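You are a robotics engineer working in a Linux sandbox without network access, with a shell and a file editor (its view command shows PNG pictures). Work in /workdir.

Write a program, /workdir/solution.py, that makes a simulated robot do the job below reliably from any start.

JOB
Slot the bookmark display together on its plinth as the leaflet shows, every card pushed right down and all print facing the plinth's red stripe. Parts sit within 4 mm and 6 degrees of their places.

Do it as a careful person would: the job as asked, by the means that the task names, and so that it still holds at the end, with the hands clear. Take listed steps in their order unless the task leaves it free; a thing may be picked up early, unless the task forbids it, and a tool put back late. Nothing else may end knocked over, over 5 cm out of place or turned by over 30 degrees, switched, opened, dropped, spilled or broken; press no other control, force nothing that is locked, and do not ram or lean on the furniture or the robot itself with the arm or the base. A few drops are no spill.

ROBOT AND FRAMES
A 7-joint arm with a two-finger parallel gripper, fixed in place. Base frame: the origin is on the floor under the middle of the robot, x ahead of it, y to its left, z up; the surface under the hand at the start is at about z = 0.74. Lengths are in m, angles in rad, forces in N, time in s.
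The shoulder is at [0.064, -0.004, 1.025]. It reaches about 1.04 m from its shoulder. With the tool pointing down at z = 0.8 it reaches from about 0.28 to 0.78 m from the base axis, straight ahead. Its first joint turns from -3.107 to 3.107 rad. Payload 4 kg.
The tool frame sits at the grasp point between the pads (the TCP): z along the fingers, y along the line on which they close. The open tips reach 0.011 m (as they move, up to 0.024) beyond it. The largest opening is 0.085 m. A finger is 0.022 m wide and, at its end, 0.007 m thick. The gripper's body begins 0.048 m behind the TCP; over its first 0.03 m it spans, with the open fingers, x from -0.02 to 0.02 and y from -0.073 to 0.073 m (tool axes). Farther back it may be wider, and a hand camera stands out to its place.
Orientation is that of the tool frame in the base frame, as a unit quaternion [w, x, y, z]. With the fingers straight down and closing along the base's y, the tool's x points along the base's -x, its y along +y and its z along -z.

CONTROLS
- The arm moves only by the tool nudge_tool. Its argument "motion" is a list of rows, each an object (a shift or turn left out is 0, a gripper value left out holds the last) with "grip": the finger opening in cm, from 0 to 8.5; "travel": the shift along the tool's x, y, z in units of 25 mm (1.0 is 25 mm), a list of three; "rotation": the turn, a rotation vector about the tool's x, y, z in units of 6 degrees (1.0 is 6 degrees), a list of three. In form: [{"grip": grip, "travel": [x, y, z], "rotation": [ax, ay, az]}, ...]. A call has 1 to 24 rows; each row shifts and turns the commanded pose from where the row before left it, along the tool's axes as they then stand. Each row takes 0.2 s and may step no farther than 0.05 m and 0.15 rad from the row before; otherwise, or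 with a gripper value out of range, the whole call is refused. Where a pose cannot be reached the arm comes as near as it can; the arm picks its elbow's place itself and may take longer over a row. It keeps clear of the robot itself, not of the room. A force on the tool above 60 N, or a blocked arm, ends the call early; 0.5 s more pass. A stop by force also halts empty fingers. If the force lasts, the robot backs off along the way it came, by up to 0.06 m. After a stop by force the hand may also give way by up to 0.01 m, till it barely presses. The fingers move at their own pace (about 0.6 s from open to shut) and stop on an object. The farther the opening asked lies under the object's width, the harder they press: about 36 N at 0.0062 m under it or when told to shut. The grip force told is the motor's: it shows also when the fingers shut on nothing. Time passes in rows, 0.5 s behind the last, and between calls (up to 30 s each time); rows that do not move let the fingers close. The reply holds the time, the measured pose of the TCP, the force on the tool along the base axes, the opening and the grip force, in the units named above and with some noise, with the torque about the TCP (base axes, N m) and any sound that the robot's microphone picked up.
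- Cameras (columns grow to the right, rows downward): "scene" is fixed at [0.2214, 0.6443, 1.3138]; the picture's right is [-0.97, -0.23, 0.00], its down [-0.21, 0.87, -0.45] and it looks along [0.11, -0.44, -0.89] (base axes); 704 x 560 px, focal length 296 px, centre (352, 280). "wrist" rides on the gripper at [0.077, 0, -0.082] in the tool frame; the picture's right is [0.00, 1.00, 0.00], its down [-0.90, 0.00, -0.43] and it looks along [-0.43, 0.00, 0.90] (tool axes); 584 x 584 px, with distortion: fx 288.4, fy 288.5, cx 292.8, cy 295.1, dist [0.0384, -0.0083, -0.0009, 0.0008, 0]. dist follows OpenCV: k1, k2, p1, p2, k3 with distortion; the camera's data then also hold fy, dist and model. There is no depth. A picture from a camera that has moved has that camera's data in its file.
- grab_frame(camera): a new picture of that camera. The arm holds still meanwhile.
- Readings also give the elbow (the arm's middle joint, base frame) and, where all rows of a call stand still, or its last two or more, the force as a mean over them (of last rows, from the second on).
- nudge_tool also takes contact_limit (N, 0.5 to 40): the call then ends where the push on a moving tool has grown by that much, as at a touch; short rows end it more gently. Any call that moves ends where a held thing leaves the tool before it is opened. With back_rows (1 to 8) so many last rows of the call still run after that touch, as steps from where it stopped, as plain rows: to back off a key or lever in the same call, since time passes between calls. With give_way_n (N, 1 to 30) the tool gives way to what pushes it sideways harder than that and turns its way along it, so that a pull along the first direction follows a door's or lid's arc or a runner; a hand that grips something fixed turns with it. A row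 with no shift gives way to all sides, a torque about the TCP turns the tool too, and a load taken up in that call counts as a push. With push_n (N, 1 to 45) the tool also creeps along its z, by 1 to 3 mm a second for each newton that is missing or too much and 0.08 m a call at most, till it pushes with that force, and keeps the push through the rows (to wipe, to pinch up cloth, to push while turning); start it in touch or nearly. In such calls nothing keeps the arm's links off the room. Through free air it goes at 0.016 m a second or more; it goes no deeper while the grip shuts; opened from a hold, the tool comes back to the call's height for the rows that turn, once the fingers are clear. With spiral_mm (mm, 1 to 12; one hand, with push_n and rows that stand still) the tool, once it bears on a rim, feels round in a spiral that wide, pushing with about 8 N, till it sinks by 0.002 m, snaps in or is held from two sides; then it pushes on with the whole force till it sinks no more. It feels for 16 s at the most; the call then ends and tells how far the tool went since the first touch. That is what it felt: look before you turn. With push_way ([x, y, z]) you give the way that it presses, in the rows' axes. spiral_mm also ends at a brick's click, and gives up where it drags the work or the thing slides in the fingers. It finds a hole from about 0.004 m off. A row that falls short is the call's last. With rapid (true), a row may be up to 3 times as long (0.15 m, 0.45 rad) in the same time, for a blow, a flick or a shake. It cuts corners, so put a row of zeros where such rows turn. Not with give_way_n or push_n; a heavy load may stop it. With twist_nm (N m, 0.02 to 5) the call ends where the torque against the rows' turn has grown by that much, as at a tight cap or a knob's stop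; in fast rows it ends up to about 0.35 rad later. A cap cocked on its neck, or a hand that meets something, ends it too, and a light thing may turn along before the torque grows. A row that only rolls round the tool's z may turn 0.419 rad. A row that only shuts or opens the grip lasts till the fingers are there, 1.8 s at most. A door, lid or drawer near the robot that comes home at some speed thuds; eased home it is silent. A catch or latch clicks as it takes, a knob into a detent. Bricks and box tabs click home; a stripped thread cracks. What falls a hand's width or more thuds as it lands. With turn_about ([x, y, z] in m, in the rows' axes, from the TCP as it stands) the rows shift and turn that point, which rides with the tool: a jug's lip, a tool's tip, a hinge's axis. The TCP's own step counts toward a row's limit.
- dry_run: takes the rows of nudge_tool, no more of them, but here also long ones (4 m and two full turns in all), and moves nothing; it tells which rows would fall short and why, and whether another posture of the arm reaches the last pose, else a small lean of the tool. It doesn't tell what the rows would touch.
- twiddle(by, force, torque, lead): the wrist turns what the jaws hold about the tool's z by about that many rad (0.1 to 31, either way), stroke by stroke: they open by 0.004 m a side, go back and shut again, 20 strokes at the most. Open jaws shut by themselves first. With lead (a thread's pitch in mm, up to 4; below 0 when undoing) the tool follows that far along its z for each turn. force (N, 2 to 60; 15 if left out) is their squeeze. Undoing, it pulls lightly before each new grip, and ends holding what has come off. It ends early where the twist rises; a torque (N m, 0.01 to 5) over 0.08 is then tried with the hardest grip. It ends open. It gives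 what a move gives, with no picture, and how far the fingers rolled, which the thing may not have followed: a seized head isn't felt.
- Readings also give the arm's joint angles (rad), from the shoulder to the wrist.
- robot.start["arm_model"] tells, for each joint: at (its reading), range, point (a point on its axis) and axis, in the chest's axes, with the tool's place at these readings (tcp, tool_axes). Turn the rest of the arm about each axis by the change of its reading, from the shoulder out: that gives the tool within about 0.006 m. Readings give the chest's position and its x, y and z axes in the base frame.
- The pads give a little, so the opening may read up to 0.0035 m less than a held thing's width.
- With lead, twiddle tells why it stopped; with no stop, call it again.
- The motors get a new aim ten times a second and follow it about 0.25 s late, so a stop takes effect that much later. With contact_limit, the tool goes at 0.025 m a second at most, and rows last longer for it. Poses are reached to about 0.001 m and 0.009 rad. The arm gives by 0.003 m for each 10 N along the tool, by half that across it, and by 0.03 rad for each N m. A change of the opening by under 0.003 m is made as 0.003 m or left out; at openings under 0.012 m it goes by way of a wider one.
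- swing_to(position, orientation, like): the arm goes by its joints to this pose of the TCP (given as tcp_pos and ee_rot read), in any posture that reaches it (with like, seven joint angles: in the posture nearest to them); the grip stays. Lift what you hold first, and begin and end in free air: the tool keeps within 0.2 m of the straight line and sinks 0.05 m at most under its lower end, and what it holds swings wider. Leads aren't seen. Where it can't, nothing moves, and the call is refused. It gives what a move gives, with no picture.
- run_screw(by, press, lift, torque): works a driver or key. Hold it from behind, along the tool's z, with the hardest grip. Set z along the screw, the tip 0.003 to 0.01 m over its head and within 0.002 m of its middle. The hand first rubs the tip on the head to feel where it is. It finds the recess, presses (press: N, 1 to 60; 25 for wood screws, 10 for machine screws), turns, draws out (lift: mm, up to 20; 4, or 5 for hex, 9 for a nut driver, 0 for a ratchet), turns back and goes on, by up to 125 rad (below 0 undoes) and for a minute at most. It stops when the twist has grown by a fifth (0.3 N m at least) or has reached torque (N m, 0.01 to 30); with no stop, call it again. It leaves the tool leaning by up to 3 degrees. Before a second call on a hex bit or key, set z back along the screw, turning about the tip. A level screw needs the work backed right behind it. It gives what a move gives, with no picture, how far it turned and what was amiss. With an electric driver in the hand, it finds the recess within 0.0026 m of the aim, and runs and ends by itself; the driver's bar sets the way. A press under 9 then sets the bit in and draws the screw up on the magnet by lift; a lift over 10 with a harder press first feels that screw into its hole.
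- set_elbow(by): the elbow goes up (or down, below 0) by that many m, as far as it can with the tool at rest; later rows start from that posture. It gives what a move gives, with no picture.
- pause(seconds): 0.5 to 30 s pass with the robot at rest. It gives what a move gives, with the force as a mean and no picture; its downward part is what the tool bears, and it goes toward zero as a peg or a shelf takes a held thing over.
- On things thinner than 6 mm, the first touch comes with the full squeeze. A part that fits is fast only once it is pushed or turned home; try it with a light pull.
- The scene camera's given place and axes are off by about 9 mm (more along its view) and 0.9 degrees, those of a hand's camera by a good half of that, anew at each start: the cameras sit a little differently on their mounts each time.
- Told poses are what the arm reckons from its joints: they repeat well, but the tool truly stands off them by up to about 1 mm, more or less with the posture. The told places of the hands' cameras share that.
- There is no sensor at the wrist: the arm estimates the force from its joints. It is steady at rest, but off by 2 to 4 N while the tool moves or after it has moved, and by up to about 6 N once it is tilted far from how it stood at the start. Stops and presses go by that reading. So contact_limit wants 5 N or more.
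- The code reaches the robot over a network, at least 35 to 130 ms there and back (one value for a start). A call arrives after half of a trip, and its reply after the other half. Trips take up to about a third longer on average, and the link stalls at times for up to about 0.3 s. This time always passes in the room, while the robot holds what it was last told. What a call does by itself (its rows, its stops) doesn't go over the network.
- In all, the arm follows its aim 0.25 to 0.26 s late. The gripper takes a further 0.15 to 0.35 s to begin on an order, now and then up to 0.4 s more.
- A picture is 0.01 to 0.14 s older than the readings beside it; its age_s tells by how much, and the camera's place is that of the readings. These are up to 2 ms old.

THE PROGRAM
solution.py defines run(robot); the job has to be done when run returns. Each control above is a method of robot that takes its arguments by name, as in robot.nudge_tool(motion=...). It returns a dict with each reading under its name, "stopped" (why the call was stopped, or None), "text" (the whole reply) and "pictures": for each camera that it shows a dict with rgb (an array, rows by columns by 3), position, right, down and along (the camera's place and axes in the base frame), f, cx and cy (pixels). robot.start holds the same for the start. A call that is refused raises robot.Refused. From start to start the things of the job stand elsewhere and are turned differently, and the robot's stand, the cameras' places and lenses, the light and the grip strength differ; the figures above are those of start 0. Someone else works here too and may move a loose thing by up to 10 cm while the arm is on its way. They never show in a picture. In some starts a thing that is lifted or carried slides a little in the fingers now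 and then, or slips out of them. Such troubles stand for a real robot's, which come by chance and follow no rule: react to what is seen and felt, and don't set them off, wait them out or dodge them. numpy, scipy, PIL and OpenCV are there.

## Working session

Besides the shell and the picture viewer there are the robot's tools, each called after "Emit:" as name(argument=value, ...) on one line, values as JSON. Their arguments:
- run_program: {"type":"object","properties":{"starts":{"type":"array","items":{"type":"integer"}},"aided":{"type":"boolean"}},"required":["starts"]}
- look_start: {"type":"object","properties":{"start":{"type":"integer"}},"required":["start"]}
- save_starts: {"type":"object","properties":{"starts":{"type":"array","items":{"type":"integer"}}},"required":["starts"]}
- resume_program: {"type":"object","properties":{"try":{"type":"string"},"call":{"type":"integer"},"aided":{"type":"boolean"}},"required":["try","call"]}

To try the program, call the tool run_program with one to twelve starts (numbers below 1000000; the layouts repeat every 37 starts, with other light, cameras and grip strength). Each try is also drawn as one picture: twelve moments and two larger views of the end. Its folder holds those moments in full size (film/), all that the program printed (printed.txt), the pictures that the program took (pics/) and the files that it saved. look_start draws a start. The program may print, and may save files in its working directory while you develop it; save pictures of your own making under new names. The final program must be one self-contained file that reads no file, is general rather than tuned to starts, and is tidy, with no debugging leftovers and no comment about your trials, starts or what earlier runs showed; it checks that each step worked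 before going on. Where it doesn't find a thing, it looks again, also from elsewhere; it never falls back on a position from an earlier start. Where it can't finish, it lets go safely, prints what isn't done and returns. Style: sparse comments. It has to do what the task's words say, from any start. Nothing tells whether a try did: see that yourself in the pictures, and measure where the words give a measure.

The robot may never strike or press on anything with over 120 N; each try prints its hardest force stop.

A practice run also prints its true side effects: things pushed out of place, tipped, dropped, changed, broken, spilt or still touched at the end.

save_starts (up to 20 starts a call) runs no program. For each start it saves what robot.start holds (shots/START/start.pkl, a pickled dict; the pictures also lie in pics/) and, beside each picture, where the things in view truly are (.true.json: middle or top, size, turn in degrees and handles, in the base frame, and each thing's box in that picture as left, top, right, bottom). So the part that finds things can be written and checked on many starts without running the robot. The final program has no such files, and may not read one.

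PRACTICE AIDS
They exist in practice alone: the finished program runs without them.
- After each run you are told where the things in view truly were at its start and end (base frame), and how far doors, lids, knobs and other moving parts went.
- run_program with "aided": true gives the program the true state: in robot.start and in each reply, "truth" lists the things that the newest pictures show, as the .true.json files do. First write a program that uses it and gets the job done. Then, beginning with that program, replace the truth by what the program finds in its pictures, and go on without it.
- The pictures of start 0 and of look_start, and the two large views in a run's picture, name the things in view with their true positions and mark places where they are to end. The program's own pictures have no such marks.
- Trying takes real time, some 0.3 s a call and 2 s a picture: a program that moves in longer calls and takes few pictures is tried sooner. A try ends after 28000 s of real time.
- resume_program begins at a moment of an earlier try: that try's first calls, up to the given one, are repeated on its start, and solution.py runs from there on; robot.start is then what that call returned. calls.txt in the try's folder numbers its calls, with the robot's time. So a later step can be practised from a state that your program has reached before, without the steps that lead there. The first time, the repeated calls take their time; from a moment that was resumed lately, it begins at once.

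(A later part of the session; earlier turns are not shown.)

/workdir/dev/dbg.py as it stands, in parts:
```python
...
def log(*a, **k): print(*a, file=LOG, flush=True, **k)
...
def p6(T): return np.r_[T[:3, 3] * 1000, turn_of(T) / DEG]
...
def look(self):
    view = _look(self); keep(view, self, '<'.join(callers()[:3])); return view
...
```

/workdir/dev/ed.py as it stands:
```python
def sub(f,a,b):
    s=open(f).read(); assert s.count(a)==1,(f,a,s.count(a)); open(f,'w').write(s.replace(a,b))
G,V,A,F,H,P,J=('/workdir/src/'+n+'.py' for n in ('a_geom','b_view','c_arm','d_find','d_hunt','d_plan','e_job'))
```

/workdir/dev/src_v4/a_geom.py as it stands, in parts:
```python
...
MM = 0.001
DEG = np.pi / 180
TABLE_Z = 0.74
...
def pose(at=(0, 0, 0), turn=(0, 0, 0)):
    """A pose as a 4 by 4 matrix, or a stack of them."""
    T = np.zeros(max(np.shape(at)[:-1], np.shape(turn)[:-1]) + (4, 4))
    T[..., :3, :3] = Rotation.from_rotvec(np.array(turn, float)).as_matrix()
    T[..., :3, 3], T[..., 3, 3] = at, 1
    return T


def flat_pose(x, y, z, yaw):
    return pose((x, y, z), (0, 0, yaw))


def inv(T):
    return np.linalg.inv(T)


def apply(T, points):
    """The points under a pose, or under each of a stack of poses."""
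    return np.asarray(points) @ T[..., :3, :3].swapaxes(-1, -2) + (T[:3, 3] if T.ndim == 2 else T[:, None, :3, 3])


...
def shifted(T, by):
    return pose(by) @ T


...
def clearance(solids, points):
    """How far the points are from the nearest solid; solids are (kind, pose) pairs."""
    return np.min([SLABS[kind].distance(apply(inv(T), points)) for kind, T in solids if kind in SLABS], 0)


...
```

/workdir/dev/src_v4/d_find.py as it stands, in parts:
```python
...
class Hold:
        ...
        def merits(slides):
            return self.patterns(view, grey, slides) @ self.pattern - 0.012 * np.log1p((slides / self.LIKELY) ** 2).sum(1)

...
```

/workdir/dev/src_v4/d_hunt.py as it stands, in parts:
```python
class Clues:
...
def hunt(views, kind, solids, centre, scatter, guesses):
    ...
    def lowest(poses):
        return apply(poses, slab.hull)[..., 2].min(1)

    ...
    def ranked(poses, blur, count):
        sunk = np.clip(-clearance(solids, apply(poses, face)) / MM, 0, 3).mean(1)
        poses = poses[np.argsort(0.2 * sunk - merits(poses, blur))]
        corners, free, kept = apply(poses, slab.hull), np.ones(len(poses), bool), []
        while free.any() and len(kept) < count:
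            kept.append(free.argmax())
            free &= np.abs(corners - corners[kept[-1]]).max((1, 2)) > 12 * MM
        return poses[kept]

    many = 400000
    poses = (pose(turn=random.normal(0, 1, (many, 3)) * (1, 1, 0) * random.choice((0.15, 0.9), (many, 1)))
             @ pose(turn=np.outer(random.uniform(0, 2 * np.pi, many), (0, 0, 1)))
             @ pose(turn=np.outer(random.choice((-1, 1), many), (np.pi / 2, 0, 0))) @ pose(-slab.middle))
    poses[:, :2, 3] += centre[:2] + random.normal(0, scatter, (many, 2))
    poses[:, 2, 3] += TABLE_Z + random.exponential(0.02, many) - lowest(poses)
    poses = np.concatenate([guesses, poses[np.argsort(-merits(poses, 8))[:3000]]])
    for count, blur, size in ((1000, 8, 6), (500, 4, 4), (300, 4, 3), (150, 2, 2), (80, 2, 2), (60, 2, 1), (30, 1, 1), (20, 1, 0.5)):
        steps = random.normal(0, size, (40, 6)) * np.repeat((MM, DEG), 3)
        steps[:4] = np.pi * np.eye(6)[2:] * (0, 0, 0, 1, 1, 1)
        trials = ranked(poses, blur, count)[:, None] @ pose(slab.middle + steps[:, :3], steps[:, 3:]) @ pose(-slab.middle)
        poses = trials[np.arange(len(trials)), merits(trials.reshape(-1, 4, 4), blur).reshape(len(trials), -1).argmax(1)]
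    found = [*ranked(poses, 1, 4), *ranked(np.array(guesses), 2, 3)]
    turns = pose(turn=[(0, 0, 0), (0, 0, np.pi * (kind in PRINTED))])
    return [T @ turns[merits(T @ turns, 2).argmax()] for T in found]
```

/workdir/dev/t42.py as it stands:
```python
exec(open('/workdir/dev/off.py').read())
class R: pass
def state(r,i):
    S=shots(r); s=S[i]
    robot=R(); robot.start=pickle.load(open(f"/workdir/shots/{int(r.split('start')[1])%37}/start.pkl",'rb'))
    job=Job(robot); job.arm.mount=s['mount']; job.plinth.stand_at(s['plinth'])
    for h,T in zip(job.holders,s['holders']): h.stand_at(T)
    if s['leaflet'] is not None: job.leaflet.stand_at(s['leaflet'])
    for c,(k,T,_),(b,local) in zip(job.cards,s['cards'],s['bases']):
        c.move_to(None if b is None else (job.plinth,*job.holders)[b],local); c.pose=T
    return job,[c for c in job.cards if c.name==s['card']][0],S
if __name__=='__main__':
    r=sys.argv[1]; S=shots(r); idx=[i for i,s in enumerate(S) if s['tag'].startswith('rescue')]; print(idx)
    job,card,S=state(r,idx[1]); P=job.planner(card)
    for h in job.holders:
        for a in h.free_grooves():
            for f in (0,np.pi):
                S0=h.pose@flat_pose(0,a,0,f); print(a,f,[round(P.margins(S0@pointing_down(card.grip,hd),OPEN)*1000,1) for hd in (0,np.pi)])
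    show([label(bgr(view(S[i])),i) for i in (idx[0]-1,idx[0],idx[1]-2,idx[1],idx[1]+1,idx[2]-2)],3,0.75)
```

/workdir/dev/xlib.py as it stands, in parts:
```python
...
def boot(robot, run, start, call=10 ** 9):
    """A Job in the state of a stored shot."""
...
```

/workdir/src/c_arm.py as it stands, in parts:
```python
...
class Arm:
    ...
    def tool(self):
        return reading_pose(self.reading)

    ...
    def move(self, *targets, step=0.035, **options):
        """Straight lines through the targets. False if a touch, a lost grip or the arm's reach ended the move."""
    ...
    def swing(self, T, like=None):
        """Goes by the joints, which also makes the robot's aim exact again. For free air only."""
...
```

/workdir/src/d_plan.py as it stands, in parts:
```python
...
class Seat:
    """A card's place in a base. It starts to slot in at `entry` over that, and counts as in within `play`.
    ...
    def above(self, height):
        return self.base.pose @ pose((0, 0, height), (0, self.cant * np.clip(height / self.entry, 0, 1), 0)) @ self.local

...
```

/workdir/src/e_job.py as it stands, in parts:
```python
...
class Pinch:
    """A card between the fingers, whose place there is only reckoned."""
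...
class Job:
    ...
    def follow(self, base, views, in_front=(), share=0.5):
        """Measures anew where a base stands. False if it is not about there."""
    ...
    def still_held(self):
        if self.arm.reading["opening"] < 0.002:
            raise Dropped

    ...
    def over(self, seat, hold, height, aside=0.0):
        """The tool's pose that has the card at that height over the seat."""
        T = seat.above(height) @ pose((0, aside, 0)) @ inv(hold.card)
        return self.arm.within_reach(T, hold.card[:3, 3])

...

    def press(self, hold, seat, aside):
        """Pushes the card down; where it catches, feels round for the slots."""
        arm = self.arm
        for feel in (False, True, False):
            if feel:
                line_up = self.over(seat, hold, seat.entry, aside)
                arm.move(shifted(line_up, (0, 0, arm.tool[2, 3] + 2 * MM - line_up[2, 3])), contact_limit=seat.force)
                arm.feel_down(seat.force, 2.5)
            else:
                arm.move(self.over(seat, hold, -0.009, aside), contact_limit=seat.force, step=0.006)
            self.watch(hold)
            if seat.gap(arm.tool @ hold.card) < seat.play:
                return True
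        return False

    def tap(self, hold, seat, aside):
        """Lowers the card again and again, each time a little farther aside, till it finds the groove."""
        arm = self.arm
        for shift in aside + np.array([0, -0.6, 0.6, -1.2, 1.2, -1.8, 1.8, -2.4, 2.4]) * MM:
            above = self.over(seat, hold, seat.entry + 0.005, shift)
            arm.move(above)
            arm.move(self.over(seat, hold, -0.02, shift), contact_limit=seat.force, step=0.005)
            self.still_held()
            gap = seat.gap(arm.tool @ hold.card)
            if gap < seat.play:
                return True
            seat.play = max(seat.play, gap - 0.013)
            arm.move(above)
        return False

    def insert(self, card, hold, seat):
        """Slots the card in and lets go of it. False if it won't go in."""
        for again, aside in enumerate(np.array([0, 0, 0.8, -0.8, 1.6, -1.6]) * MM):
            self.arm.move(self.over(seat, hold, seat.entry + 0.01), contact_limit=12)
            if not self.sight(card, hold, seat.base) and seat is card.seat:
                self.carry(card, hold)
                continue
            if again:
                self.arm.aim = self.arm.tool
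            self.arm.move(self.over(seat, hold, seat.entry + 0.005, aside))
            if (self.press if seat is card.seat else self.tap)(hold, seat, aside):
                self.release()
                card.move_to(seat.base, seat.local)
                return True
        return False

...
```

```bash
cd /workdir; cp -r src dev/src_v5; python3 - <<'E'
exec(open('/workdir/dev/ed.py').read())
s=open(J).read()
a=s.index('    def tap('); b=s.index('    def insert(')
s=s[:a]+'''    def wiggle(self, hold, seat, aside):
        """Lowers the card; where it lands on a rail, sways it ever wider till it finds the groove."""
        arm, groove = self.arm, seat.base.pose @ pose((0, seat.local[1, 3], 0))
        for sway in np.array([0, 3.5, 4.5, 5.5, 6.5]) * MM:
            if sway:
                stops = (flat_pose(0, sway * np.sin(4 * phase), -phase * MM / 2, 2 * DEG * np.sin(3 * phase))
                         for phase in np.arange(1, 25) * np.pi / 12)
                landed = inv(groove) @ self.lined_up(hold, seat, aside)
                arm.move(*(groove @ stop @ landed for stop in stops), contact_limit=15)
            arm.move(self.over(seat, hold, -0.02, aside), contact_limit=seat.force, step=0.005)
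            self.still_held()
            gap = seat.gap(arm.tool @ hold.card)
            if gap < seat.play:
                return True
            seat.entry, seat.play = max(seat.entry, gap - 0.005), max(seat.play, gap - 0.013)
        return False

'''+s[b:]
open(J,'w').write(s)
sub(J,'''                line_up = self.over(seat, hold, seat.entry, aside)
                arm.move(shifted(line_up, (0, 0, arm.tool[2, 3] + 2 * MM - line_up[2, 3])), contact_limit=seat.force)
''','''                arm.move(shifted(self.lined_up(hold, seat, aside), (0, 0, 2 * MM)), contact_limit=seat.force)
''')
sub(J,'''    def press(self''','''    def lined_up(self, hold, seat, aside):
        """The tool's pose that has the card over the seat, at the height that it has now."""
        T = self.over(seat, hold, seat.entry, aside)
        return shifted(T, (0, 0, self.arm.tool[2, 3] - T[2, 3]))

    def press(self''')
sub(J,'self.tap)','self.wiggle)')
sub(J,'''self.arm.move(self.over(seat, hold, seat.entry + 0.005, aside))''','''self.arm.move(self.over(seat, hold, seat.entry + 0.005, aside), contact_limit=12)''')
sub('/workdir/dev/dbg.py',"'tap'","'wiggle'")
E
cat > dev/e22.py <<'E'


def run(robot):
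    import json
    best = None
    for r, i in json.load(open('/workdir/dev/stands.json')):
        t = [float(l.split('t=')[1].split()[0]) for l in open(f'/workdir/runs/{r}/log.txt') if l.startswith(f'[{i}]')][0]
        if abs(t - robot.start['time']) < 0.6: best = r
    job = boot(robot, best, int(best.split('start')[1])); arm = job.arm
    holder = min(job.holders, key=lambda h: np.linalg.norm(h.pose[:2, 3] - arm.tool[:2, 3]))
    across = min(holder.grooves, key=lambda a: abs(a - (inv(holder.pose) @ arm.tool)[1, 3]))
    options = []
    for cant in (5 * DEG, -5 * DEG):
        seat = Seat(holder, flat_pose(0, across, 0, 0), 0.026, 0.012, 6, cant)
        held = inv(arm.tool) @ seat.above(0.036); f = held[2, :3]; lean = np.arctan2(f[0], -f[2])
        options.append((abs(lean) < 1.5 * DEG, np.sign(lean) == np.sign(cant), cant, seat, held))
    *_, seat, held = max(options, key=lambda o: o[:3]); hold = Pinch(held)
    print(best, 'cant', seat.cant / DEG)
    gaps = []
    g0 = Seat.gap
    def g1(self, T): gaps.append(g0(self, T)); return gaps[-1]
    Seat.gap = g1
    for a in (1.2, -1.2, 2, -2, 3, -3):
        t0 = arm.reading['time']; P0 = holder.pose; gaps.clear(); seat.play, seat.entry = 0.01, 0.026
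        arm.move(job.over(seat, hold, 0.031, a * MM), contact_limit=12)
        ok = job.wiggle(hold, seat, a * MM)
        arm.move(job.over(seat, hold, 0.036, a * MM))
        view = arm.look(); job.follow(holder, [view])
        print(a, ok, [round(g * 1000) for g in gaps], f"{arm.reading['time'] - t0:.0f}s", p6(inv(P0) @ holder.pose)[[1, 5]])
        arm.swing(job.over(seat, hold, 0.036))
E
./mk dev/xlib.py dev/e22.py; cat dev/stands.json; ls runs | tail -15; grep -n "def flat_pose" -A3 src/a_geom.py
```

```text
[["076_start15",85],["076_start35",29],["076_start3",62],["076_start18",49],["076_start7",37]]
076_start18
076_start20
076_start25
076_start3
076_start33
076_start34
076_start35
076_start7
076_start9
077_start7
078_start15
079_start35
080_start7
081_start35
082_start18
27:def flat_pose(x, y, z, yaw):
28-    return pose((x, y, z), (0, 0, yaw))
29-
30-
```

Emit:
resume_program(try="080_start7", call=119, aided=true)

```text
start 7: the program ran to its end; ended at 432 s after 60 calls; force stops 0; side effects: cd front is still touched; picture: runs/083_start7/film.png
truly, at the start (base frame, m): display plinth middle [0.373, 0.488, 0.746], turned -13.0 degrees; yellow tier card middle [0.475, 0.285, 0.781], turned -70.0 degrees; orange tier card middle [0.52, 0.301, 0.793], turned -70.0 degrees; red tier card middle [0.566, 0.318, 0.804], turned -70.0 degrees; header card middle [0.611, 0.334, 0.818], turned -70.0 degrees; side card middle [0.222, 0.596, 0.809], turned -77.0 degrees; side card middle [0.198, 0.704, 0.809], turned -77.0 degrees; divider card middle [0.2, 0.648, 0.813], turned -77.0 degrees
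truly, at the end (base frame, m): display plinth middle [0.373, 0.488, 0.746], turned -13.0 degrees; yellow tier card middle [0.213, 0.589, 0.861], turned 178.0 degrees; orange tier card middle [0.521, 0.301, 0.793], turned -70.0 degrees; red tier card middle [0.566, 0.318, 0.804], turned -70.0 degrees; header card middle [0.611, 0.334, 0.818], turned -70.0 degrees; side card middle [0.433, 0.474, 0.804], turned -13.0 degrees; side card middle [0.313, 0.503, 0.804], turned -14.0 degrees; divider card middle [0.203, 0.644, 0.813], turned -78.0 degrees; grooved card holder middle [0.213, 0.645, 0.753], turned 12.0 degrees; bookmark display leaflet middle [0.632, 0.57, 0.873], turned -43.0 degrees
076_start7 cant -5.0
  no wiggle yellow tier call 10
1.2 False [26, 26, 24, 22, 20] 31s [-0.1  0.2]
-1.2 True [25, 3] 11s [-1.7 -0.3]
2 True [25, 2] 11s [ 1.4 -0.3]
-2 True [25, 25, 1] 18s [-0.9 -0.4]
  no wiggle yellow tier call 46
3 False [25, 24, 22, 21, 20] 30s [-0.3  0. ]
-3 True [24, 22, 22, 3] 24s [-3.3 -0.2]
```

Emit:
resume_program(try="081_start35", call=96, aided=true)

```text
start 35: the program ran to its end; ended at 395 s after 50 calls; force stops 0; side effects: cd side0 is still touched; picture: runs/084_start35/film.png
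truly, at the start (base frame, m): display plinth middle [0.419, 0.408, 0.746], turned 165.0 degrees; yellow tier card middle [0.548, 0.149, 0.781], turned -36.0 degrees; orange tier card middle [0.577, 0.188, 0.793], turned -36.0 degrees; red tier card middle [0.605, 0.227, 0.804], turned -36.0 degrees; header card middle [0.633, 0.266, 0.818], turned -36.0 degrees; side card middle [0.245, 0.46, 0.809], turned -45.0 degrees; side card middle [0.166, 0.537, 0.809], turned -45.0 degrees; divider card middle [0.199, 0.491, 0.813], turned -45.0 degrees; grooved card holder middle [0.591, 0.207, 0.753], turned -36.0 degrees; bookmark display leaflet middle [0.687, 0.537, 0.873], turned -39.0 degrees; grooved card holder middle [0.206, 0.499, 0.753], turned 45.0 degrees
truly, at the end (base frame, m): display plinth middle [0.419, 0.408, 0.746], turned 165.0 degrees; side card middle [0.248, 0.465, 0.846], turned -44.0 degrees; side card middle [0.165, 0.536, 0.809], turned -44.0 degrees; divider card middle [0.203, 0.496, 0.813], turned -44.0 degrees; grooved card holder middle [0.211, 0.505, 0.753], turned 46.0 degrees; bookmark display leaflet middle [0.687, 0.537, 0.873], turned -39.0 degrees; grooved card holder middle [0.591, 0.207, 0.753], turned -36.0 degrees
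076_start35 cant 5.0
1.2 True [26, 2] 12s [0.6 0.3]
-1.2 True [26, 21, 2] 16s [-1.   0.3]
2 True [27, 2] 10s [1.7 0.2]
-2 True [27, 21, 1] 17s [-1.7  0. ]
3 True [26, 26, 20, 1] 23s [3.2 0.2]
-3 True [26, 2] 10s [-2.4  0.1]
```

Emit:
resume_program(try="082_start18", call=148, aided=true)

```text
start 18: the program ran to its end; ended at 707 s after 78 calls; force stops 0; side effects: cd side0 is still touched; picture: runs/085_start18/film.png
truly, at the start (base frame, m): display plinth middle [0.344, 0.482, 0.746], turned -143.0 degrees; yellow tier card middle [0.406, 0.283, 0.781], turned -43.0 degrees; orange tier card middle [0.439, 0.318, 0.793], turned -43.0 degrees; red tier card middle [0.471, 0.354, 0.804], turned -43.0 degrees; header card middle [0.504, 0.389, 0.818], turned -43.0 degrees; side card middle [0.241, 0.609, 0.809], turned -67.0 degrees; side card middle [0.198, 0.71, 0.809], turned -67.0 degrees; divider card middle [0.21, 0.656, 0.813], turned -67.0 degrees; grooved card holder middle [0.22, 0.66, 0.753], turned 23.0 degrees
truly, at the end (base frame, m): display plinth middle [0.323, 0.466, 0.746], turned -144.0 degrees; yellow tier card middle [0.406, 0.283, 0.781], turned -43.0 degrees; orange tier card middle [0.439, 0.318, 0.793], turned -43.0 degrees; red tier card middle [0.471, 0.354, 0.804], turned -43.0 degrees; header card middle [0.504, 0.389, 0.818], turned -43.0 degrees; side card middle [0.209, 0.591, 0.849], turned -67.0 degrees; side card middle [0.2, 0.707, 0.809], turned -67.0 degrees; divider card middle [0.213, 0.652, 0.813], turned -67.0 degrees; grooved card holder middle [0.222, 0.656, 0.753], turned 23.0 degrees; bookmark display leaflet middle [0.579, 0.672, 0.873], turned -29.0 degrees; grooved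 card holder middle [0.455, 0.336, 0.753], turned -43.0 degrees
076_start18 cant -5.0
1.2 True [27, 27, 24, 22, 3] 32s [ 0.7 -0.4]
  no wiggle side card 1 call 23
-1.2 False [25, 24, 23, 22, 21] 30s [-0.3  0.1]
  no wiggle side card 1 call 36
2 False [23, 23, 22, 20, 18] 31s [-0.4  0. ]
  no wiggle side card 1 call 49
-2 False [21, 20, 19, 18, 16] 30s [ 0.4 -0.1]
  no wiggle side card 1 call 62
3 False [21, 21, 20, 18, 16] 31s [-0.2  0. ]
-3 True [20, 20, 19, 17, 6] 31s [-3.7 -0.4]
```

Emit:
resume_program(try="078_start15", call=272, aided=true)

```text
start 15: the program ran to its end; ended at 739 s after 44 calls; force stops 0; side effects: cd header is still touched; picture: runs/086_start15/film.png
truly, at the start (base frame, m): display plinth middle [0.459, 0.368, 0.746], turned -122.0 degrees; yellow tier card middle [0.515, 0.101, 0.781], turned -27.0 degrees; orange tier card middle [0.537, 0.144, 0.793], turned -27.0 degrees; red tier card middle [0.559, 0.186, 0.804], turned -27.0 degrees; header card middle [0.58, 0.229, 0.818], turned -27.0 degrees; side card middle [0.357, 0.537, 0.809], turned -36.0 degrees; side card middle [0.268, 0.601, 0.809], turned -36.0 degrees; divider card middle [0.307, 0.561, 0.813], turned -36.0 degrees; grooved card holder middle [0.548, 0.165, 0.753], turned -27.0 degrees; bookmark display leaflet middle [0.65, 0.551, 0.873], turned -52.0 degrees; grooved card holder middle [0.313, 0.569, 0.753], turned 54.0 degrees
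truly, at the end (base frame, m): display plinth middle [0.459, 0.368, 0.746], turned -122.0 degrees; yellow tier card middle [0.418, 0.393, 0.787], turned -121.0 degrees; orange tier card middle [0.452, 0.372, 0.799], turned -121.0 degrees; red tier card middle [0.484, 0.352, 0.81], turned -121.0 degrees; header card middle [0.369, 0.55, 0.856], turned -124.0 degrees; side card middle [0.427, 0.315, 0.804], turned -122.0 degrees; side card middle [0.492, 0.421, 0.804], turned -121.0 degrees; divider card middle [0.451, 0.373, 0.819], turned -121.0 degrees; grooved card holder middle [0.32, 0.575, 0.753], turned 56.0 degrees; bookmark display leaflet middle [0.651, 0.551, 0.873], turned -52.0 degrees
076_start15 cant 5.0
1.2 True [26, 0] 12s [ 1. -0.]
-1.2 True [26, -1] 11s [-1.7  0. ]
2 True [25, 0] 11s [1.6 0.1]
-2 True [26, 0] 11s [-2.3  0.4]
3 True [25, 24, -2] 17s [2.6 0.4]
-3 True [26, -1] 11s [-3.1  0.4]
```

```bash
cd /workdir; python3 - <<'E'
exec(open('/workdir/dev/ed.py').read())
sub(J,'''                stops = (flat_pose(0, sway * np.sin(4 * phase), -phase * MM / 2, 2 * DEG * np.sin(3 * phase))
                         for phase in np.arange(1, 25) * np.pi / 12)
                landed = inv(groove) @ self.lined_up(hold, seat, aside)
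                arm.move(*(groove @ stop @ landed for stop in stops), contact_limit=15)
''','''                landed = self.lined_up(hold, seat, aside)
                stops = (groove @ flat_pose(0, sway * np.sin(4 * phase), 0, 2 * DEG * np.sin(3 * phase)) @ inv(groove) @ landed
                         for phase in np.arange(1, 25) * np.pi / 12)
                arm.move(*stops, push_n=3, push_way=(-landed[2, :3]).tolist())
                arm.aim = arm.tool
''')
sub(J,'[0, 3.5, 4.5, 5.5, 6.5]','[0, 3.5, 5, 6.5, 8]')
E
./mk dev/xlib.py dev/e22.py
```

```text
(no output)
```

Emit:
resume_program(try="083_start7", call=119, aided=true)

```text
start 7: the program ran to its end; ended at 462 s after 70 calls; force stops 0; side effects: cd front is still touched; picture: runs/087_start7/film.png
truly, at the start (base frame, m): display plinth middle [0.373, 0.488, 0.746], turned -13.0 degrees; yellow tier card middle [0.475, 0.285, 0.781], turned -70.0 degrees; orange tier card middle [0.52, 0.301, 0.793], turned -70.0 degrees; red tier card middle [0.566, 0.318, 0.804], turned -70.0 degrees; header card middle [0.611, 0.334, 0.818], turned -70.0 degrees; side card middle [0.222, 0.596, 0.809], turned -77.0 degrees; side card middle [0.198, 0.704, 0.809], turned -77.0 degrees; divider card middle [0.2, 0.648, 0.813], turned -77.0 degrees
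truly, at the end (base frame, m): display plinth middle [0.373, 0.488, 0.746], turned -13.0 degrees; yellow tier card middle [0.209, 0.6, 0.865], turned -174.0 degrees; orange tier card middle [0.521, 0.301, 0.793], turned -70.0 degrees; red tier card middle [0.566, 0.318, 0.804], turned -70.0 degrees; header card middle [0.611, 0.334, 0.818], turned -70.0 degrees; side card middle [0.433, 0.474, 0.804], turned -13.0 degrees; side card middle [0.313, 0.503, 0.804], turned -14.0 degrees; divider card middle [0.202, 0.655, 0.813], turned -78.0 degrees; grooved card holder middle [0.211, 0.657, 0.753], turned 12.0 degrees; bookmark display leaflet middle [0.632, 0.57, 0.873], turned -43.0 degrees
076_start7 cant -5.0
1.2 True [26, 6] 11s [ 1.2 -0.4]
-1.2 True [27, 27, 26, 25, 4] 30s [ 1.  -0.4]
2 True [25, 24, 23, 3] 23s [ 3.1 -0.2]
  no wiggle yellow tier call 41
-2 False [23, 24, 23, 22, 22] 30s [-0.1  0. ]
3 True [22, 22, 21, 20, -1] 30s [ 3.9 -0.3]
-3 True [20, 20, 20, 20, -1] 30s [-2.7  0.1]
```

Emit:
resume_program(try="085_start18", call=148, aided=true)

```text
start 18: the program ran to its end; ended at 680 s after 70 calls; force stops 0; side effects: cd side0 is still touched; picture: runs/088_start18/film.png
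truly, at the start (base frame, m): display plinth middle [0.344, 0.482, 0.746], turned -143.0 degrees; yellow tier card middle [0.406, 0.283, 0.781], turned -43.0 degrees; orange tier card middle [0.439, 0.318, 0.793], turned -43.0 degrees; red tier card middle [0.471, 0.354, 0.804], turned -43.0 degrees; header card middle [0.504, 0.389, 0.818], turned -43.0 degrees; side card middle [0.241, 0.609, 0.809], turned -67.0 degrees; side card middle [0.198, 0.71, 0.809], turned -67.0 degrees; divider card middle [0.21, 0.656, 0.813], turned -67.0 degrees; grooved card holder middle [0.22, 0.66, 0.753], turned 23.0 degrees
truly, at the end (base frame, m): display plinth middle [0.323, 0.466, 0.746], turned -144.0 degrees; yellow tier card middle [0.406, 0.283, 0.781], turned -43.0 degrees; orange tier card middle [0.439, 0.318, 0.793], turned -43.0 degrees; red tier card middle [0.471, 0.354, 0.804], turned -43.0 degrees; header card middle [0.504, 0.389, 0.818], turned -43.0 degrees; side card middle [0.209, 0.594, 0.849], turned -68.0 degrees; side card middle [0.202, 0.711, 0.809], turned -68.0 degrees; divider card middle [0.214, 0.656, 0.813], turned -68.0 degrees; grooved card holder middle [0.223, 0.66, 0.753], turned 22.0 degrees; bookmark display leaflet middle [0.579, 0.672, 0.873], turned -29.0 degrees; grooved card holder middle [0.455, 0.336, 0.753], turned -43.0 degrees
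076_start18 cant -5.0
1.2 True [27, 27, 25, 25, 2] 32s [ 1.  -0.1]
-1.2 True [24, 2] 11s [-0.9 -0.5]
2 True [24, 23, 24, 21, 2] 30s [ 1.5 -0.4]
  no wiggle side card 1 call 43
-2 False [22, 22, 22, 22, 20] 30s [ 0.1 -0. ]
3 True [20, 21, 20, 20, -1] 31s [-0.3  0. ]
-3 True [19, 20, 21, -2] 24s [-1.8 -0.3]
```

Emit:
resume_program(try="086_start15", call=272, aided=true)

```text
start 15: the program ran to its end; ended at 754 s after 50 calls; force stops 0; side effects: cd header is still touched; picture: runs/089_start15/film.png
truly, at the start (base frame, m): display plinth middle [0.459, 0.368, 0.746], turned -122.0 degrees; yellow tier card middle [0.515, 0.101, 0.781], turned -27.0 degrees; orange tier card middle [0.537, 0.144, 0.793], turned -27.0 degrees; red tier card middle [0.559, 0.186, 0.804], turned -27.0 degrees; header card middle [0.58, 0.229, 0.818], turned -27.0 degrees; side card middle [0.357, 0.537, 0.809], turned -36.0 degrees; side card middle [0.268, 0.601, 0.809], turned -36.0 degrees; divider card middle [0.307, 0.561, 0.813], turned -36.0 degrees; grooved card holder middle [0.548, 0.165, 0.753], turned -27.0 degrees; bookmark display leaflet middle [0.65, 0.551, 0.873], turned -52.0 degrees; grooved card holder middle [0.313, 0.569, 0.753], turned 54.0 degrees
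truly, at the end (base frame, m): display plinth middle [0.459, 0.368, 0.746], turned -122.0 degrees; yellow tier card middle [0.418, 0.393, 0.787], turned -121.0 degrees; orange tier card middle [0.452, 0.372, 0.799], turned -121.0 degrees; red tier card middle [0.484, 0.352, 0.81], turned -121.0 degrees; header card middle [0.37, 0.549, 0.857], turned -124.0 degrees; side card middle [0.427, 0.315, 0.804], turned -122.0 degrees; side card middle [0.492, 0.421, 0.804], turned -121.0 degrees; divider card middle [0.451, 0.373, 0.819], turned -121.0 degrees; grooved card holder middle [0.32, 0.574, 0.753], turned 56.0 degrees; bookmark display leaflet middle [0.651, 0.551, 0.873], turned -52.0 degrees
076_start15 cant 5.0
1.2 True [26, 26, 24, 2] 24s [0.9 0. ]
-1.2 True [24, 2] 10s [-1.5  0.5]
2 True [24, 1] 10s [1.8 0.1]
-2 True [26, 4] 10s [-2.2  0.5]
3 True [24, 23, 0] 17s [3.1 0.4]
-3 True [22, 22, 0] 16s [-4.7 -0.2]
```

```bash
cd /workdir; cat src/a_geom.py
```

```text
"""Slots the bookmark display together: two sides, three tiers, the divider and the header."""
from functools import cache, cached_property
from heapq import heappop, heappush
from itertools import islice, product

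import cv2
import numpy as np
from scipy.ndimage import gaussian_filter, gaussian_filter1d
from scipy.optimize import least_squares, linprog
from scipy.spatial.transform import Rotation

MM = 0.001
DEG = np.pi / 180
TABLE_Z = 0.74
PLINTH_TOP = TABLE_Z + 0.012
GROOVE_FLOOR = TABLE_Z + 0.006


def pose(at=(0, 0, 0), turn=(0, 0, 0)):
    """A pose as a 4 by 4 matrix, or a stack of them."""
    T = np.zeros(max(np.shape(at)[:-1], np.shape(turn)[:-1]) + (4, 4))
    T[..., :3, :3] = Rotation.from_rotvec(np.array(turn, float)).as_matrix()
    T[..., :3, 3], T[..., 3, 3] = at, 1
    return T


def flat_pose(x, y, z, yaw):
    return pose((x, y, z), (0, 0, yaw))


def inv(T):
    return np.linalg.inv(T)


def apply(T, points):
    """The points under a pose, or under each of a stack of poses."""
    return np.asarray(points) @ T[..., :3, :3].swapaxes(-1, -2) + (T[:3, 3] if T.ndim == 2 else T[:, None, :3, 3])


def turn_of(T):
    return Rotation.from_matrix(T[:3, :3]).as_rotvec()


def yaw_of(T):
    return np.arctan2(T[1, 0], T[0, 0])


def shifted(T, by):
    return pose(by) @ T


def unit(v):
    return v / np.maximum(np.linalg.norm(v, axis=-1, keepdims=True), 1e-12)


def wrap(angle):
    return (angle + np.pi) % (2 * np.pi) - np.pi


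class Slab:
    """An outline in the x-z plane (mm, anticlockwise), thick along y."""

    CELL = 0.25 * MM

    def __init__(self, outline, thickness=4.0):
        self.outline = np.array(outline, float) * MM
        self.corners = np.insert(self.outline, 1, 0, axis=1)
        self.hull = np.insert(cv2.convexHull(np.float32(self.outline))[:, 0], 1, 0, axis=1).astype(float)
        self.middle = (self.hull.min(0) + self.hull.max(0)) / 2
        self.half = thickness * MM / 2
        self.low = self.outline.min(0) - 2 * MM
        self.high = self.outline.max(0) + 2 * MM
        size = np.ceil((self.high - self.low) / self.CELL).astype(int) + 1
        filled = np.zeros(size[::-1], np.uint8)
        cv2.fillPoly(filled, [np.round((self.outline - self.low) / self.CELL).astype(np.int32)], 1)
        self.depth = self.CELL * (cv2.distanceTransform(filled, cv2.DIST_L2, 3)
                                  - cv2.distanceTransform(1 - filled, cv2.DIST_L2, 3))

    @cached_property
    def weight(self):
        """The centre of mass."""
        return self.face(5 * MM).mean(0)

    def depth_at(self, xz):
        """How far inside the outline the points lie."""
        cell = np.round((np.clip(xz, self.low, self.high) - self.low) / self.CELL).astype(int)
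        return self.depth[cell[..., 1], cell[..., 0]]

    def distance(self, points):
        """How far outside the slab the points lie; below zero inside it."""
        xz = points[..., ::2]
        beyond = np.linalg.norm(xz - np.clip(xz, self.low, self.high), axis=-1)
        flat, across = beyond - self.depth_at(xz), np.abs(points[..., 1]) - self.half
        return np.where((flat > 0) & (across > 0), np.hypot(flat, across), np.maximum(flat, across))

    def face(self, step):
        """A grid of points well inside the outline."""
        grid = np.stack(np.meshgrid(*(np.arange(a + 7 * MM, b, step) for a, b in zip(self.low, self.high))), -1)
        return np.insert(grid[self.depth_at(grid) > 3 * MM], 1, 0, axis=1)

    def rim(self, step, inset=0.0):
        """Points along the outline, with their directions."""
        points, ways = [], []
        for a, b in zip(self.outline, np.roll(self.outline, -1, 0)):
            length = np.linalg.norm(b - a) - 2 * inset
            count = int(round(length / step))
            way = unit(b - a)
            for i in range(count):
                x, z = a + way * (inset + (i + 0.5) * length / count)
                points.append((x, 0, z))
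                ways.append((way[0], 0, way[1]))
        return np.array(points), np.array(ways)

    def blocks(self, points, eye):
        """Whether the slab stands between each point and the eye (all in its own frame)."""
        rays = eye - points
        rays[np.abs(rays) < 1e-9] = 1e-9
        skin = 0.3 * MM
        a = (np.array([self.low[0], skin - self.half, self.low[1]]) - points) / rays
        b = (np.array([self.high[0], self.half - skin, self.high[1]]) - points) / rays
        enter = np.maximum(np.minimum(a, b).max(1), 0)
        leave = np.minimum(np.maximum(a, b).min(1), 1)
        crossing = np.flatnonzero(enter < leave)
        t = enter[crossing, None] + (leave - enter)[crossing, None] * np.linspace(0, 1, 32)
        along = points[crossing, None] + t[..., None] * rays[crossing, None]
        blocked = np.zeros(len(points), bool)
        blocked[crossing] = (self.depth_at(along[..., ::2]) > 2 * skin).any(1)
        return blocked


SLOT, FLARE, FLARE_DEPTH = 2.2, 5.2, 4.0
SIDE_X = 62.0
ROW_Y = (-48.0, -9.0, 29.0, 49.0)
TABS = ((-52.0, -32.0), (16.0, 50.0))
TAB_DEPTH = 11.0


def slot_from_below(x, depth):
    return [(x - FLARE, 0), (x - SLOT, FLARE_DEPTH), (x - SLOT, depth),
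            (x + SLOT, depth), (x + SLOT, FLARE_DEPTH), (x + FLARE, 0)]


def slot_from_above(x, lip, floor):
    return [(x + FLARE, lip), (x + SLOT, lip - FLARE_DEPTH), (x + SLOT, floor),
            (x - SLOT, floor), (x - SLOT, lip - FLARE_DEPTH), (x - FLARE, lip)]


def side_outline():
    def top(x):
        return 81.0 + x * 35.0 / 64
    outline = [(-64, 0)]
    for a, b in TABS:
        outline += [(a, 0), (a, 3 - TAB_DEPTH), (a + 3, -TAB_DEPTH), (b - 3, -TAB_DEPTH), (b, 3 - TAB_DEPTH), (b, 0)]
    outline += [(64, 0), (64, top(64))]
    for x, floor in zip(ROW_Y[::-1], (82, 50, 40, 27)):
        outline += [(x + FLARE, top(x + FLARE))] + slot_from_above(x, top(x - FLARE), floor)
    return outline + [(-64, top(-64))]


def cross_outline(slot_depth, top):
    return [(-78, 0)] + slot_from_below(-SIDE_X, slot_depth) + slot_from_below(SIDE_X, slot_depth) + [(78, 0)] + top


def tier_outline(height, slot_depth, floor):
    return cross_outline(slot_depth, [(78, height)] + slot_from_above(0, height, floor) + [(-78, height)])


def divider_outline():
    slots = [point for x, depth in zip(ROW_Y, (38.5, 55, 71)) for point in slot_from_below(x, depth)]
    return [(-63, 0)] + slots + [(43, 0), (43, 135), (20, 135), (-63, 81)]


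def box(x0, x1, z0, z1):
    return [(x0, z0), (x1, z0), (x1, z1), (x0, z1)]


GROOVE = [(-20, -6), (20, -6), (20, 0), (12.3, 0), (12.3, 20), (2.3, 20), (2.3, 0),
          (-2.3, 0), (-2.3, 20), (-12.3, 20), (-12.3, 0), (-20, 0)]
OUTLINES = dict(side=side_outline(), divider=divider_outline(), yellow=tier_outline(69, 26, 38.5),
                orange=tier_outline(93, 39, 55), red=tier_outline(115, 49, 71),
                header=cross_outline(26, [(78, 129), (51, 145), (-51, 145), (-78, 129)]))
PRINTED = ("yellow", "orange", "red", "header")
SLABS = {kind: Slab(outline) for kind, outline in OUTLINES.items()}
SLABS.update(groove=Slab(GROOVE, 140), block=Slab(box(-85, 85, -72, 72), 12), leaflet=Slab(box(-210, 210, 0, 297), 6))


def clearance(solids, points):
    """How far the points are from the nearest solid; solids are (kind, pose) pairs."""
    return np.min([SLABS[kind].distance(apply(inv(T), points)) for kind, T in solids if kind in SLABS], 0)


class Edges:
    """Points on a body's edges; each has a direction and the normals of the two faces that meet there.

    An edge of a white area also has the way toward its darker side."""

    def __init__(self, points, ways, first, second, darker=None):
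        self.points, self.ways = np.array(points, float), np.array(ways, float)
        self.first, self.second = (np.broadcast_to(normal, self.points.shape) for normal in (first, second))
        self.darker = None if darker is None else np.array(darker, float)


def slab_edges(slab, above=-1.0):
    points, ways = slab.rim(2.5 * MM, 0.6 * MM)
    outward = np.cross(ways, (0, -1, 0))
    parts = [(points + (0, sign * slab.half, 0), ways, outward, np.tile((0, sign, 0), (len(points), 1)))
             for sign in (-1, 1)]
    corners = slab.corners
    after = np.cross(unit(np.roll(corners, -1, 0) - corners), (0, -1, 0))
    for y in np.linspace(-1, 1, max(3, int(slab.half / (2 * MM)))) * (slab.half - 1.4 * MM):
        parts.append((corners + (0, y, 0), np.tile((0, 1, 0), (len(corners), 1)), np.roll(after, 1, 0), after))
    columns = [np.concatenate(column) for column in zip(*parts)]
    return Edges(*(column[columns[0][:, 2] > above] for column in columns))


def plinth_edges():
    marks = [(-85, 85, -72, 72, 1, 5), (-80, 80, -69.6, -64, -1, 2)]
    marks += [(x - SLOT, x + SLOT, a - 0.2, b + 0.2, -1, 1.5) for x in (-SIDE_X, SIDE_X) for a, b in TABS]
    points, ways, darker = [], [], []
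    for x0, x1, y0, y1, sign, inset in marks:
        at, way = Slab(box(x0, x1, y0, y1)).rim(2.5 * MM, inset * MM)
        points.append(at[:, [0, 2, 1]])
        ways.append(way[:, [0, 2, 1]])
        darker.append(sign * np.cross(ways[-1], (0, 0, 1)))
    return Edges(np.concatenate(points), np.concatenate(ways), (0, 0, 1), (0, 0, 1), np.concatenate(darker))


EDGES = {kind: slab_edges(SLABS[kind]) for kind in (*OUTLINES, "leaflet")}
EDGES.update(plinth=plinth_edges(), groove=slab_edges(SLABS["groove"], above=0.019))
```

```bash
cd /workdir; python3 - <<'E'
exec(open('/workdir/dev/ed.py').read())
sub(J,'[0, 3.5, 5, 6.5, 8]','[0, 4, 6.5, 8, 8.5]')
sub(H,'''    many = 400000
    poses = (pose(turn=random.normal(0, 1, (many, 3)) * (1, 1, 0) * random.choice((0.15, 0.9), (many, 1)))
             @ pose(turn=np.outer(random.uniform(0, 2 * np.pi, many), (0, 0, 1)))
             @ pose(turn=np.outer(random.choice((-1, 1), many), (np.pi / 2, 0, 0))) @ pose(-slab.middle))
    poses[:, :2, 3] += centre[:2] + random.normal(0, scatter, (many, 2))
    poses[:, 2, 3] += TABLE_Z + random.exponential(0.02, many) - lowest(poses)
    poses = np.concatenate([guesses, poses[np.argsort(-merits(poses, 8))[:3000]]])
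''','''    def best_of_random(many, count):
        poses = (pose(turn=random.normal(0, 1, (many, 3)) * (1, 1, 0) * random.choice((0.15, 0.9), (many, 1)))
                 @ pose(turn=np.outer(random.uniform(0, 2 * np.pi, many), (0, 0, 1)))
                 @ pose(turn=np.outer(random.choice((-1, 1), many), (np.pi / 2, 0, 0))) @ pose(-slab.middle))
        poses[:, :2, 3] += centre[:2] + random.normal(0, scatter, (many, 2))
        poses[:, 2, 3] += TABLE_Z + random.exponential(0.02, many) - lowest(poses)
        return poses[np.argsort(-merits(poses, 8))[:count]]

    poses = np.concatenate([guesses, *(best_of_random(40000, 300) for _ in range(10))])
''')
sub(H,'''        sunk = np.clip(-clearance(solids, apply(poses, face)) / MM, 0, 3).mean(1)
''','''        sunk = np.clip(-clearance(solids, apply(poses, face)) / MM, 0, 3).mean(1)
''')
E
cat dev/t70.py; grep -n -i "plan\|slide\|seek\|Not done" runs/076_start9/printed.txt; ls dev | tr '\n' ' '
```

```text
exec(open('/workdir/dev/t42.py').read().split("if __name__")[0])
def at_plan(r,i):
    job,card,S=state(r,i); s=S[i]
    job.edge=s['edge']
    for b,T in zip((job.plinth,*job.holders,job.leaflet),s['state']): b.stand_at(T)
    card.move_to(None); card.pose=s['last']
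    return job,card
if __name__=='__main__':
    job,card=at_plan('070_start8',54)
    P=job.planner(card)
    print([ (h.free_grooves(), [c.name for c in h.cards]) for h in job.holders])
    from collections import Counter
    why=Counter(); t0=time.time()
    for g in P.grasps():
        up=[(s,c) for s,c in P.seats(g.held) if s.local[2,2]>.99]
        if not up: why['no upright']+=1; continue
        if not P.open_to_above(card.pose@g.approach,g.opening,card.pose): why['approach']+=1; continue
        if not P.lift(g): why['lift']+=1; continue
        for s,c in up:
            T=s.pose@inv(g.held); later=s.pose@pointing_down(card.grip,0)
            r=(P.margins(line(T, shifted(T, (0, 0, 0.2)), 0.01), OPEN).min()*1000,P.margins(later, OPEN)*1000,P.open_to_above(T, OPEN, s.pose),job.arm.can_reach(s.above(.06)@inv(g.held)))
            if abs(g.approach[1,2])<.01: print(f'{g.cost:.1f} {c:.1f}',g.approach[:3,3]*1000,job.holders.index(s.base),s.local[1,3],np.round(r,1))
        why['seat']+=1
    print(why,time.time()-t0)
2:  plan none 13s
3:  slide side card 1 calls 54-66 52s base None 
4:  plan none 3s
5:  slide side card 1 calls 81-81 0s base None 
6:Not done: the side card 1 lies where the fingers can't get round it. Still to slot in: side card 1, side card 2, yellow tier, orange tier, red tier, divider, header.
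base.py cal0.py cases.json chk_outline.py dbg.py dbg_v1.py e1.py e10.py e11.py e2.py e20.py e21.py e22.py e3.py e4.py e5.py e6.py e7.py e8.py e9.py ed.py final_054.py fr.py from.json hunt_lines.py inject.py k1.py lay.py lim.py log.py modes.txt off.py ov.py res.py res2.py sc.py sh2.py sl.py sl2.py sl3.py src_v1 src_v2 src_v3 src_v4 src_v5 stands.json t20.py t21.py t22.py t24.py t30.py t31.py t40.py t41.py t42.py t43.py t50.py t51.py t60.py t61.py t70.py t71.py t72.py trk.py true30.pkl vis0.py xlib.py 
```

```bash
cd /workdir; cat runs/076_start9/printed.txt; grep -v "swing like" runs/076_start9/log.txt | tail -75 | cut -c1-200; cat dev/t61.py; cat dev/sh2.py; cat v
```

```text
DROP side card 1 ['watch', 'sight', 'insert'] t 104.3 [0.3296, 0.392, 0.9422] call 37
  plan none 13s
  slide side card 1 calls 54-66 52s base None 
  plan none 3s
  slide side card 1 calls 81-81 0s base None 
Not done: the side card 1 lies where the fingers can't get round it. Still to slot in: side card 1, side card 2, yellow tier, orange tier, red tier, divider, header.
t 259.5 calls 82
    hold 0.97  [-0.1  0.1  0.1 -0. ] true[ 0.1 -0.8  0.3] yaw -0.3 tilt 0/0
  lift -> True
[13] watch<sight<carry t=100.1 call=36
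    hold 0.88  [0.1 0.2 0.1 0.1] true[-0.1 -0.6  0.2] yaw 0.3 tilt 0/0
    fit plinth 2 0.94 416 [-0.1  0.7  0.2 -0.  -0.   0.1] true[-0.4 -0.6 -0.2] yaw 0.4 tilt 0/0
  sight -> True
  carry -> True
    nudge_tool 5 12 tcp [0.3296, 0.392, 0.9422] F [-1.2, 0.2, -0.5] o 0.0 STOP stopped in row 2: the held thing left the tool; the commanded pose is now the measured one 
  still_held DROPPED
DROP side card 1 ['watch', 'sight', 'insert'] t 104.3 [0.3296, 0.392, 0.9422] call 37
  sight DROPPED
  insert DROPPED
  fetch DROPPED
-- seek
[14] look_round<seek<place t=110.1 call=42
[15] look_round<seek<place t=114.6 call=44
[16] look_round<seek<place t=119.4 call=46
[17] crossview<wide_views<seek t=122.7 call=48
[18] overview<wide_views<seek t=129.5 call=50
[19] overview<wide_views<seek t=132.5 call=52
[20] crossview<wide_views<seek t=139.1 call=54
    fit plinth 2 0.60 2755 [-0.3 -0.2  0.2 -0.  -0.  -0.1] true[-0.1 -0.4 -0.2] yaw 0.4 tilt 0/0
    fit groove 5 0.84 3151 [-1.3  0.6 -1.2  0.   0.  -0.4] 
    fit groove 8 0.74 5508 [-0.7 -0.4 -0.4  0.   0.  -0. ] 
    fit leaflet 1 0.78 1095 [ 0.2 -0.8 -0.5 -0.  -0.  -0. ] 
  take_stock -> None
    fit side 1 0.84 3076 [-0.   0.7 -0.5  1.6  0.2  1.1] true[-0.1  0.9  0.4] yaw -177.9 tilt 97/97
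    fit side 1 0.84 3071 [-1.  -8.2  1.6 -4.1  0.9 -3.2] true[-0.1  0.8  0.4] yaw -177.9 tilt 97/97
    fit side 1 0.84 3060 [ 0.2 -4.4  2.4  2.8 -1.9 -5.9] true[-0.1  0.9  0.4] yaw -177.9 tilt 97/97
    fit side 1 0.83 3071 [ 0.3  2.5  1.6 10.3  1.1 -0. ] true[-0.1  0.9  0.4] yaw -177.9 tilt 97/97
    fit side 1 0.13 2707 [-2.  -4.5  4.  -3.9 -3.4  0.3] true[  0.4 -50.2 -62. ] yaw -180.0 tilt 5/97
    fit side 1 0.09 2798 [1.1 4.  3.8 3.  3.5 1.7] true[ 63.6 -26.9 -58. ] yaw -102.1 tilt 5/97
    fit side 1 0.13 1286 [ 4.2  5.2 -3.9  2.4  3.1 -1.3] true[  -8.2 -110.2   86.6] yaw -21.0 tilt 93/0
  seek side card 1 calls 39-54 33s base None true[-0.1  0.9  0.4] yaw -177.9 tilt 97/97
-- rescue
  plan none 13s
-- slide
[21] drag<slide<rescue t=183.6 call=60
    fit side 1 0.51 202 [ 1.1  2.3  3.   4.6 -3.9  5.5] true[-1.9 10.9 -0.3] yaw 151.9 tilt 102/111
[22] drag<slide<rescue t=186.2 call=62
    fit side 1 0.84 149 [ 1.9 11.8  3.   3.2 -3.7  4.4] true[-1.8  1.5 -1. ] yaw 152.5 tilt 105/107
[23] drag<slide<rescue t=189.2 call=64
    fit side 1 0.13 170 [-2.4 -4.1  0.5  3.4 -1.6 -2. ] true[-3.7  4.8  3.1] yaw 142.5 tilt 109/93
  slide side card 1 calls 54-66 52s base None 
  rescue side card 1 calls 54-66 52s base None 
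-- seek
[24] look_round<seek<place t=199.2 call=69
[25] look_round<seek<place t=203.9 call=71
[26] look_round<seek<place t=208.9 call=73
[27] crossview<wide_views<seek t=212.2 call=75
[28] overview<wide_views<seek t=219.0 call=77
[29] overview<wide_views<seek t=222.0 call=79
[30] crossview<wide_views<seek t=228.6 call=81
    fit plinth 2 0.59 2308 [-1.1  0.8  0.8  0.   0.   1.4] true[ 0.1 -1.8 -0.8] yaw 0.0 tilt 0/0
    fit plinth 2 0.59 2308 [-1.1  0.9  0.8  0.   0.  -1. ] true[ 0.1 -1.8 -0.8] yaw 0.0 tilt 0/0
    fit plinth 2 0.34 2382 [ 2.2  0.4  0.5 -0.  -0.   1.9] true[-25.6  -1.8  -0.5] yaw 0.1 tilt 0/0
    fit plinth 2 0.36 2201 [-3.   1.5  0.5 -0.  -0.  -1.1] true[24.3 -1.8 -0.5] yaw 0.1 tilt 0/0
    fit plinth 2 0.27 1904 [-13.3   2.3   0.4  -0.   -0.   -1.1] true[57.1 -1.8 -0.4] yaw 0.1 tilt 0/0
    fit groove 5 0.77 4119 [ 1.1  0.5 -1.1  0.   0.   0.1] 
    fit groove 8 0.69 4688 [ 0.8  0.7 -1.2  0.   0.   0.1] 
    fit leaflet 1 0.77 1480 [-1.3 -1.   0.8 -0.   0.   0. ] 
  take_stock -> None
    fit side 1 0.76 2884 [-0.1 -1.4 -0.6 -0.6  0.4 -0.7] true[0.4 1.3 0.1] yaw 151.6 tilt 95/93
    fit side 1 0.76 2873 [ -1.  -10.1   1.6  -6.8   1.   -5. ] true[0.4 0.8 0.2] yaw 151.6 tilt 96/93
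    fit side 1 0.77 2886 [ 3.5 -2.1  1.4  3.6 -1.5 -2.8] true[0.3 1.7 0.2] yaw 151.7 tilt 94/93
    fit side 1 0.76 2830 [  2.8 -10.2   4.1  -0.5   0.6   4. ] true[0.5 0.5 0.3] yaw 151.5 tilt 95/93
    fit side 1 0.40 2683 [ 2.3 -2.  -1.3 -4.6 -4.4 -0.8] true[-0.2  3.   4.8] yaw 146.5 tilt 105/93
    fit side 1 0.27 1625 [ 6.6 -2.5  3.8 -1.2  0.8 -1.7] true[  -5.  -109.1    4.5] yaw -113.4 tilt 89/0
    fit side 1 0.25 1574 [ 4.3 -1.   4.6  0.4  2.4 -0.2] true[  -6.7 -108.9  -11.5] yaw -175.7 tilt 88/0
  seek side card 1 calls 66-81 37s base None true[0.3 1.7 0.2] yaw 151.7 tilt 94/93
-- rescue
  plan none 3s
-- slide
  slide side card 1 calls 81-81 0s base None 
  rescue side card 1 calls 81-81 0s base None 
exec(open("/workdir/dev/t60.py").read().rsplit("if __name__",1)[0])
ims=[]
for r in sys.argv[1:]:
    job,card=lost53() if r=='53' else lost(r); t0=time.time(); way=job.planner(card).best_slide(); t1=time.time()-t0
    ims.append(draw(job,card,way,r)); print(r,card.name,way and len(way),f'{t1:.0f}s',way and max(np.degrees(np.arccos(-T[2,2])) for T in way))
    if way: print('   spot',(apply(inv(card.pose),apply(way[0],(0,0,fingertip(0))))-SLABS[card.kind].weight)*1000,'z',[round((apply(T,(0,0,fingertip(0)))[2]-.74)*1000) for T in way])
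    if way: print('   y.n deg',np.degrees(way[0][:3,1]@card.pose[:3,1]).round(1),'roll',[round(np.degrees(T[2,1])) for T in way[:24]])
show(ims,3)
exec(open('/workdir/dev/off.py').read())
ims=[]
for a in sys.argv[3:]:
    run,idx=a.split(':'); S=shots(run)
    for i in map(int,idx.split(',')):
        s=S[i]; im=bgr(view(s)); ims.append(label(cv2.resize(im,(584,584)) if im.shape[0]!=584 else im,f"{run[9:]}:{i} {s['tag']}"))
show(ims,int(sys.argv[1]),float(sys.argv[2]))cat: v: Is a directory
```

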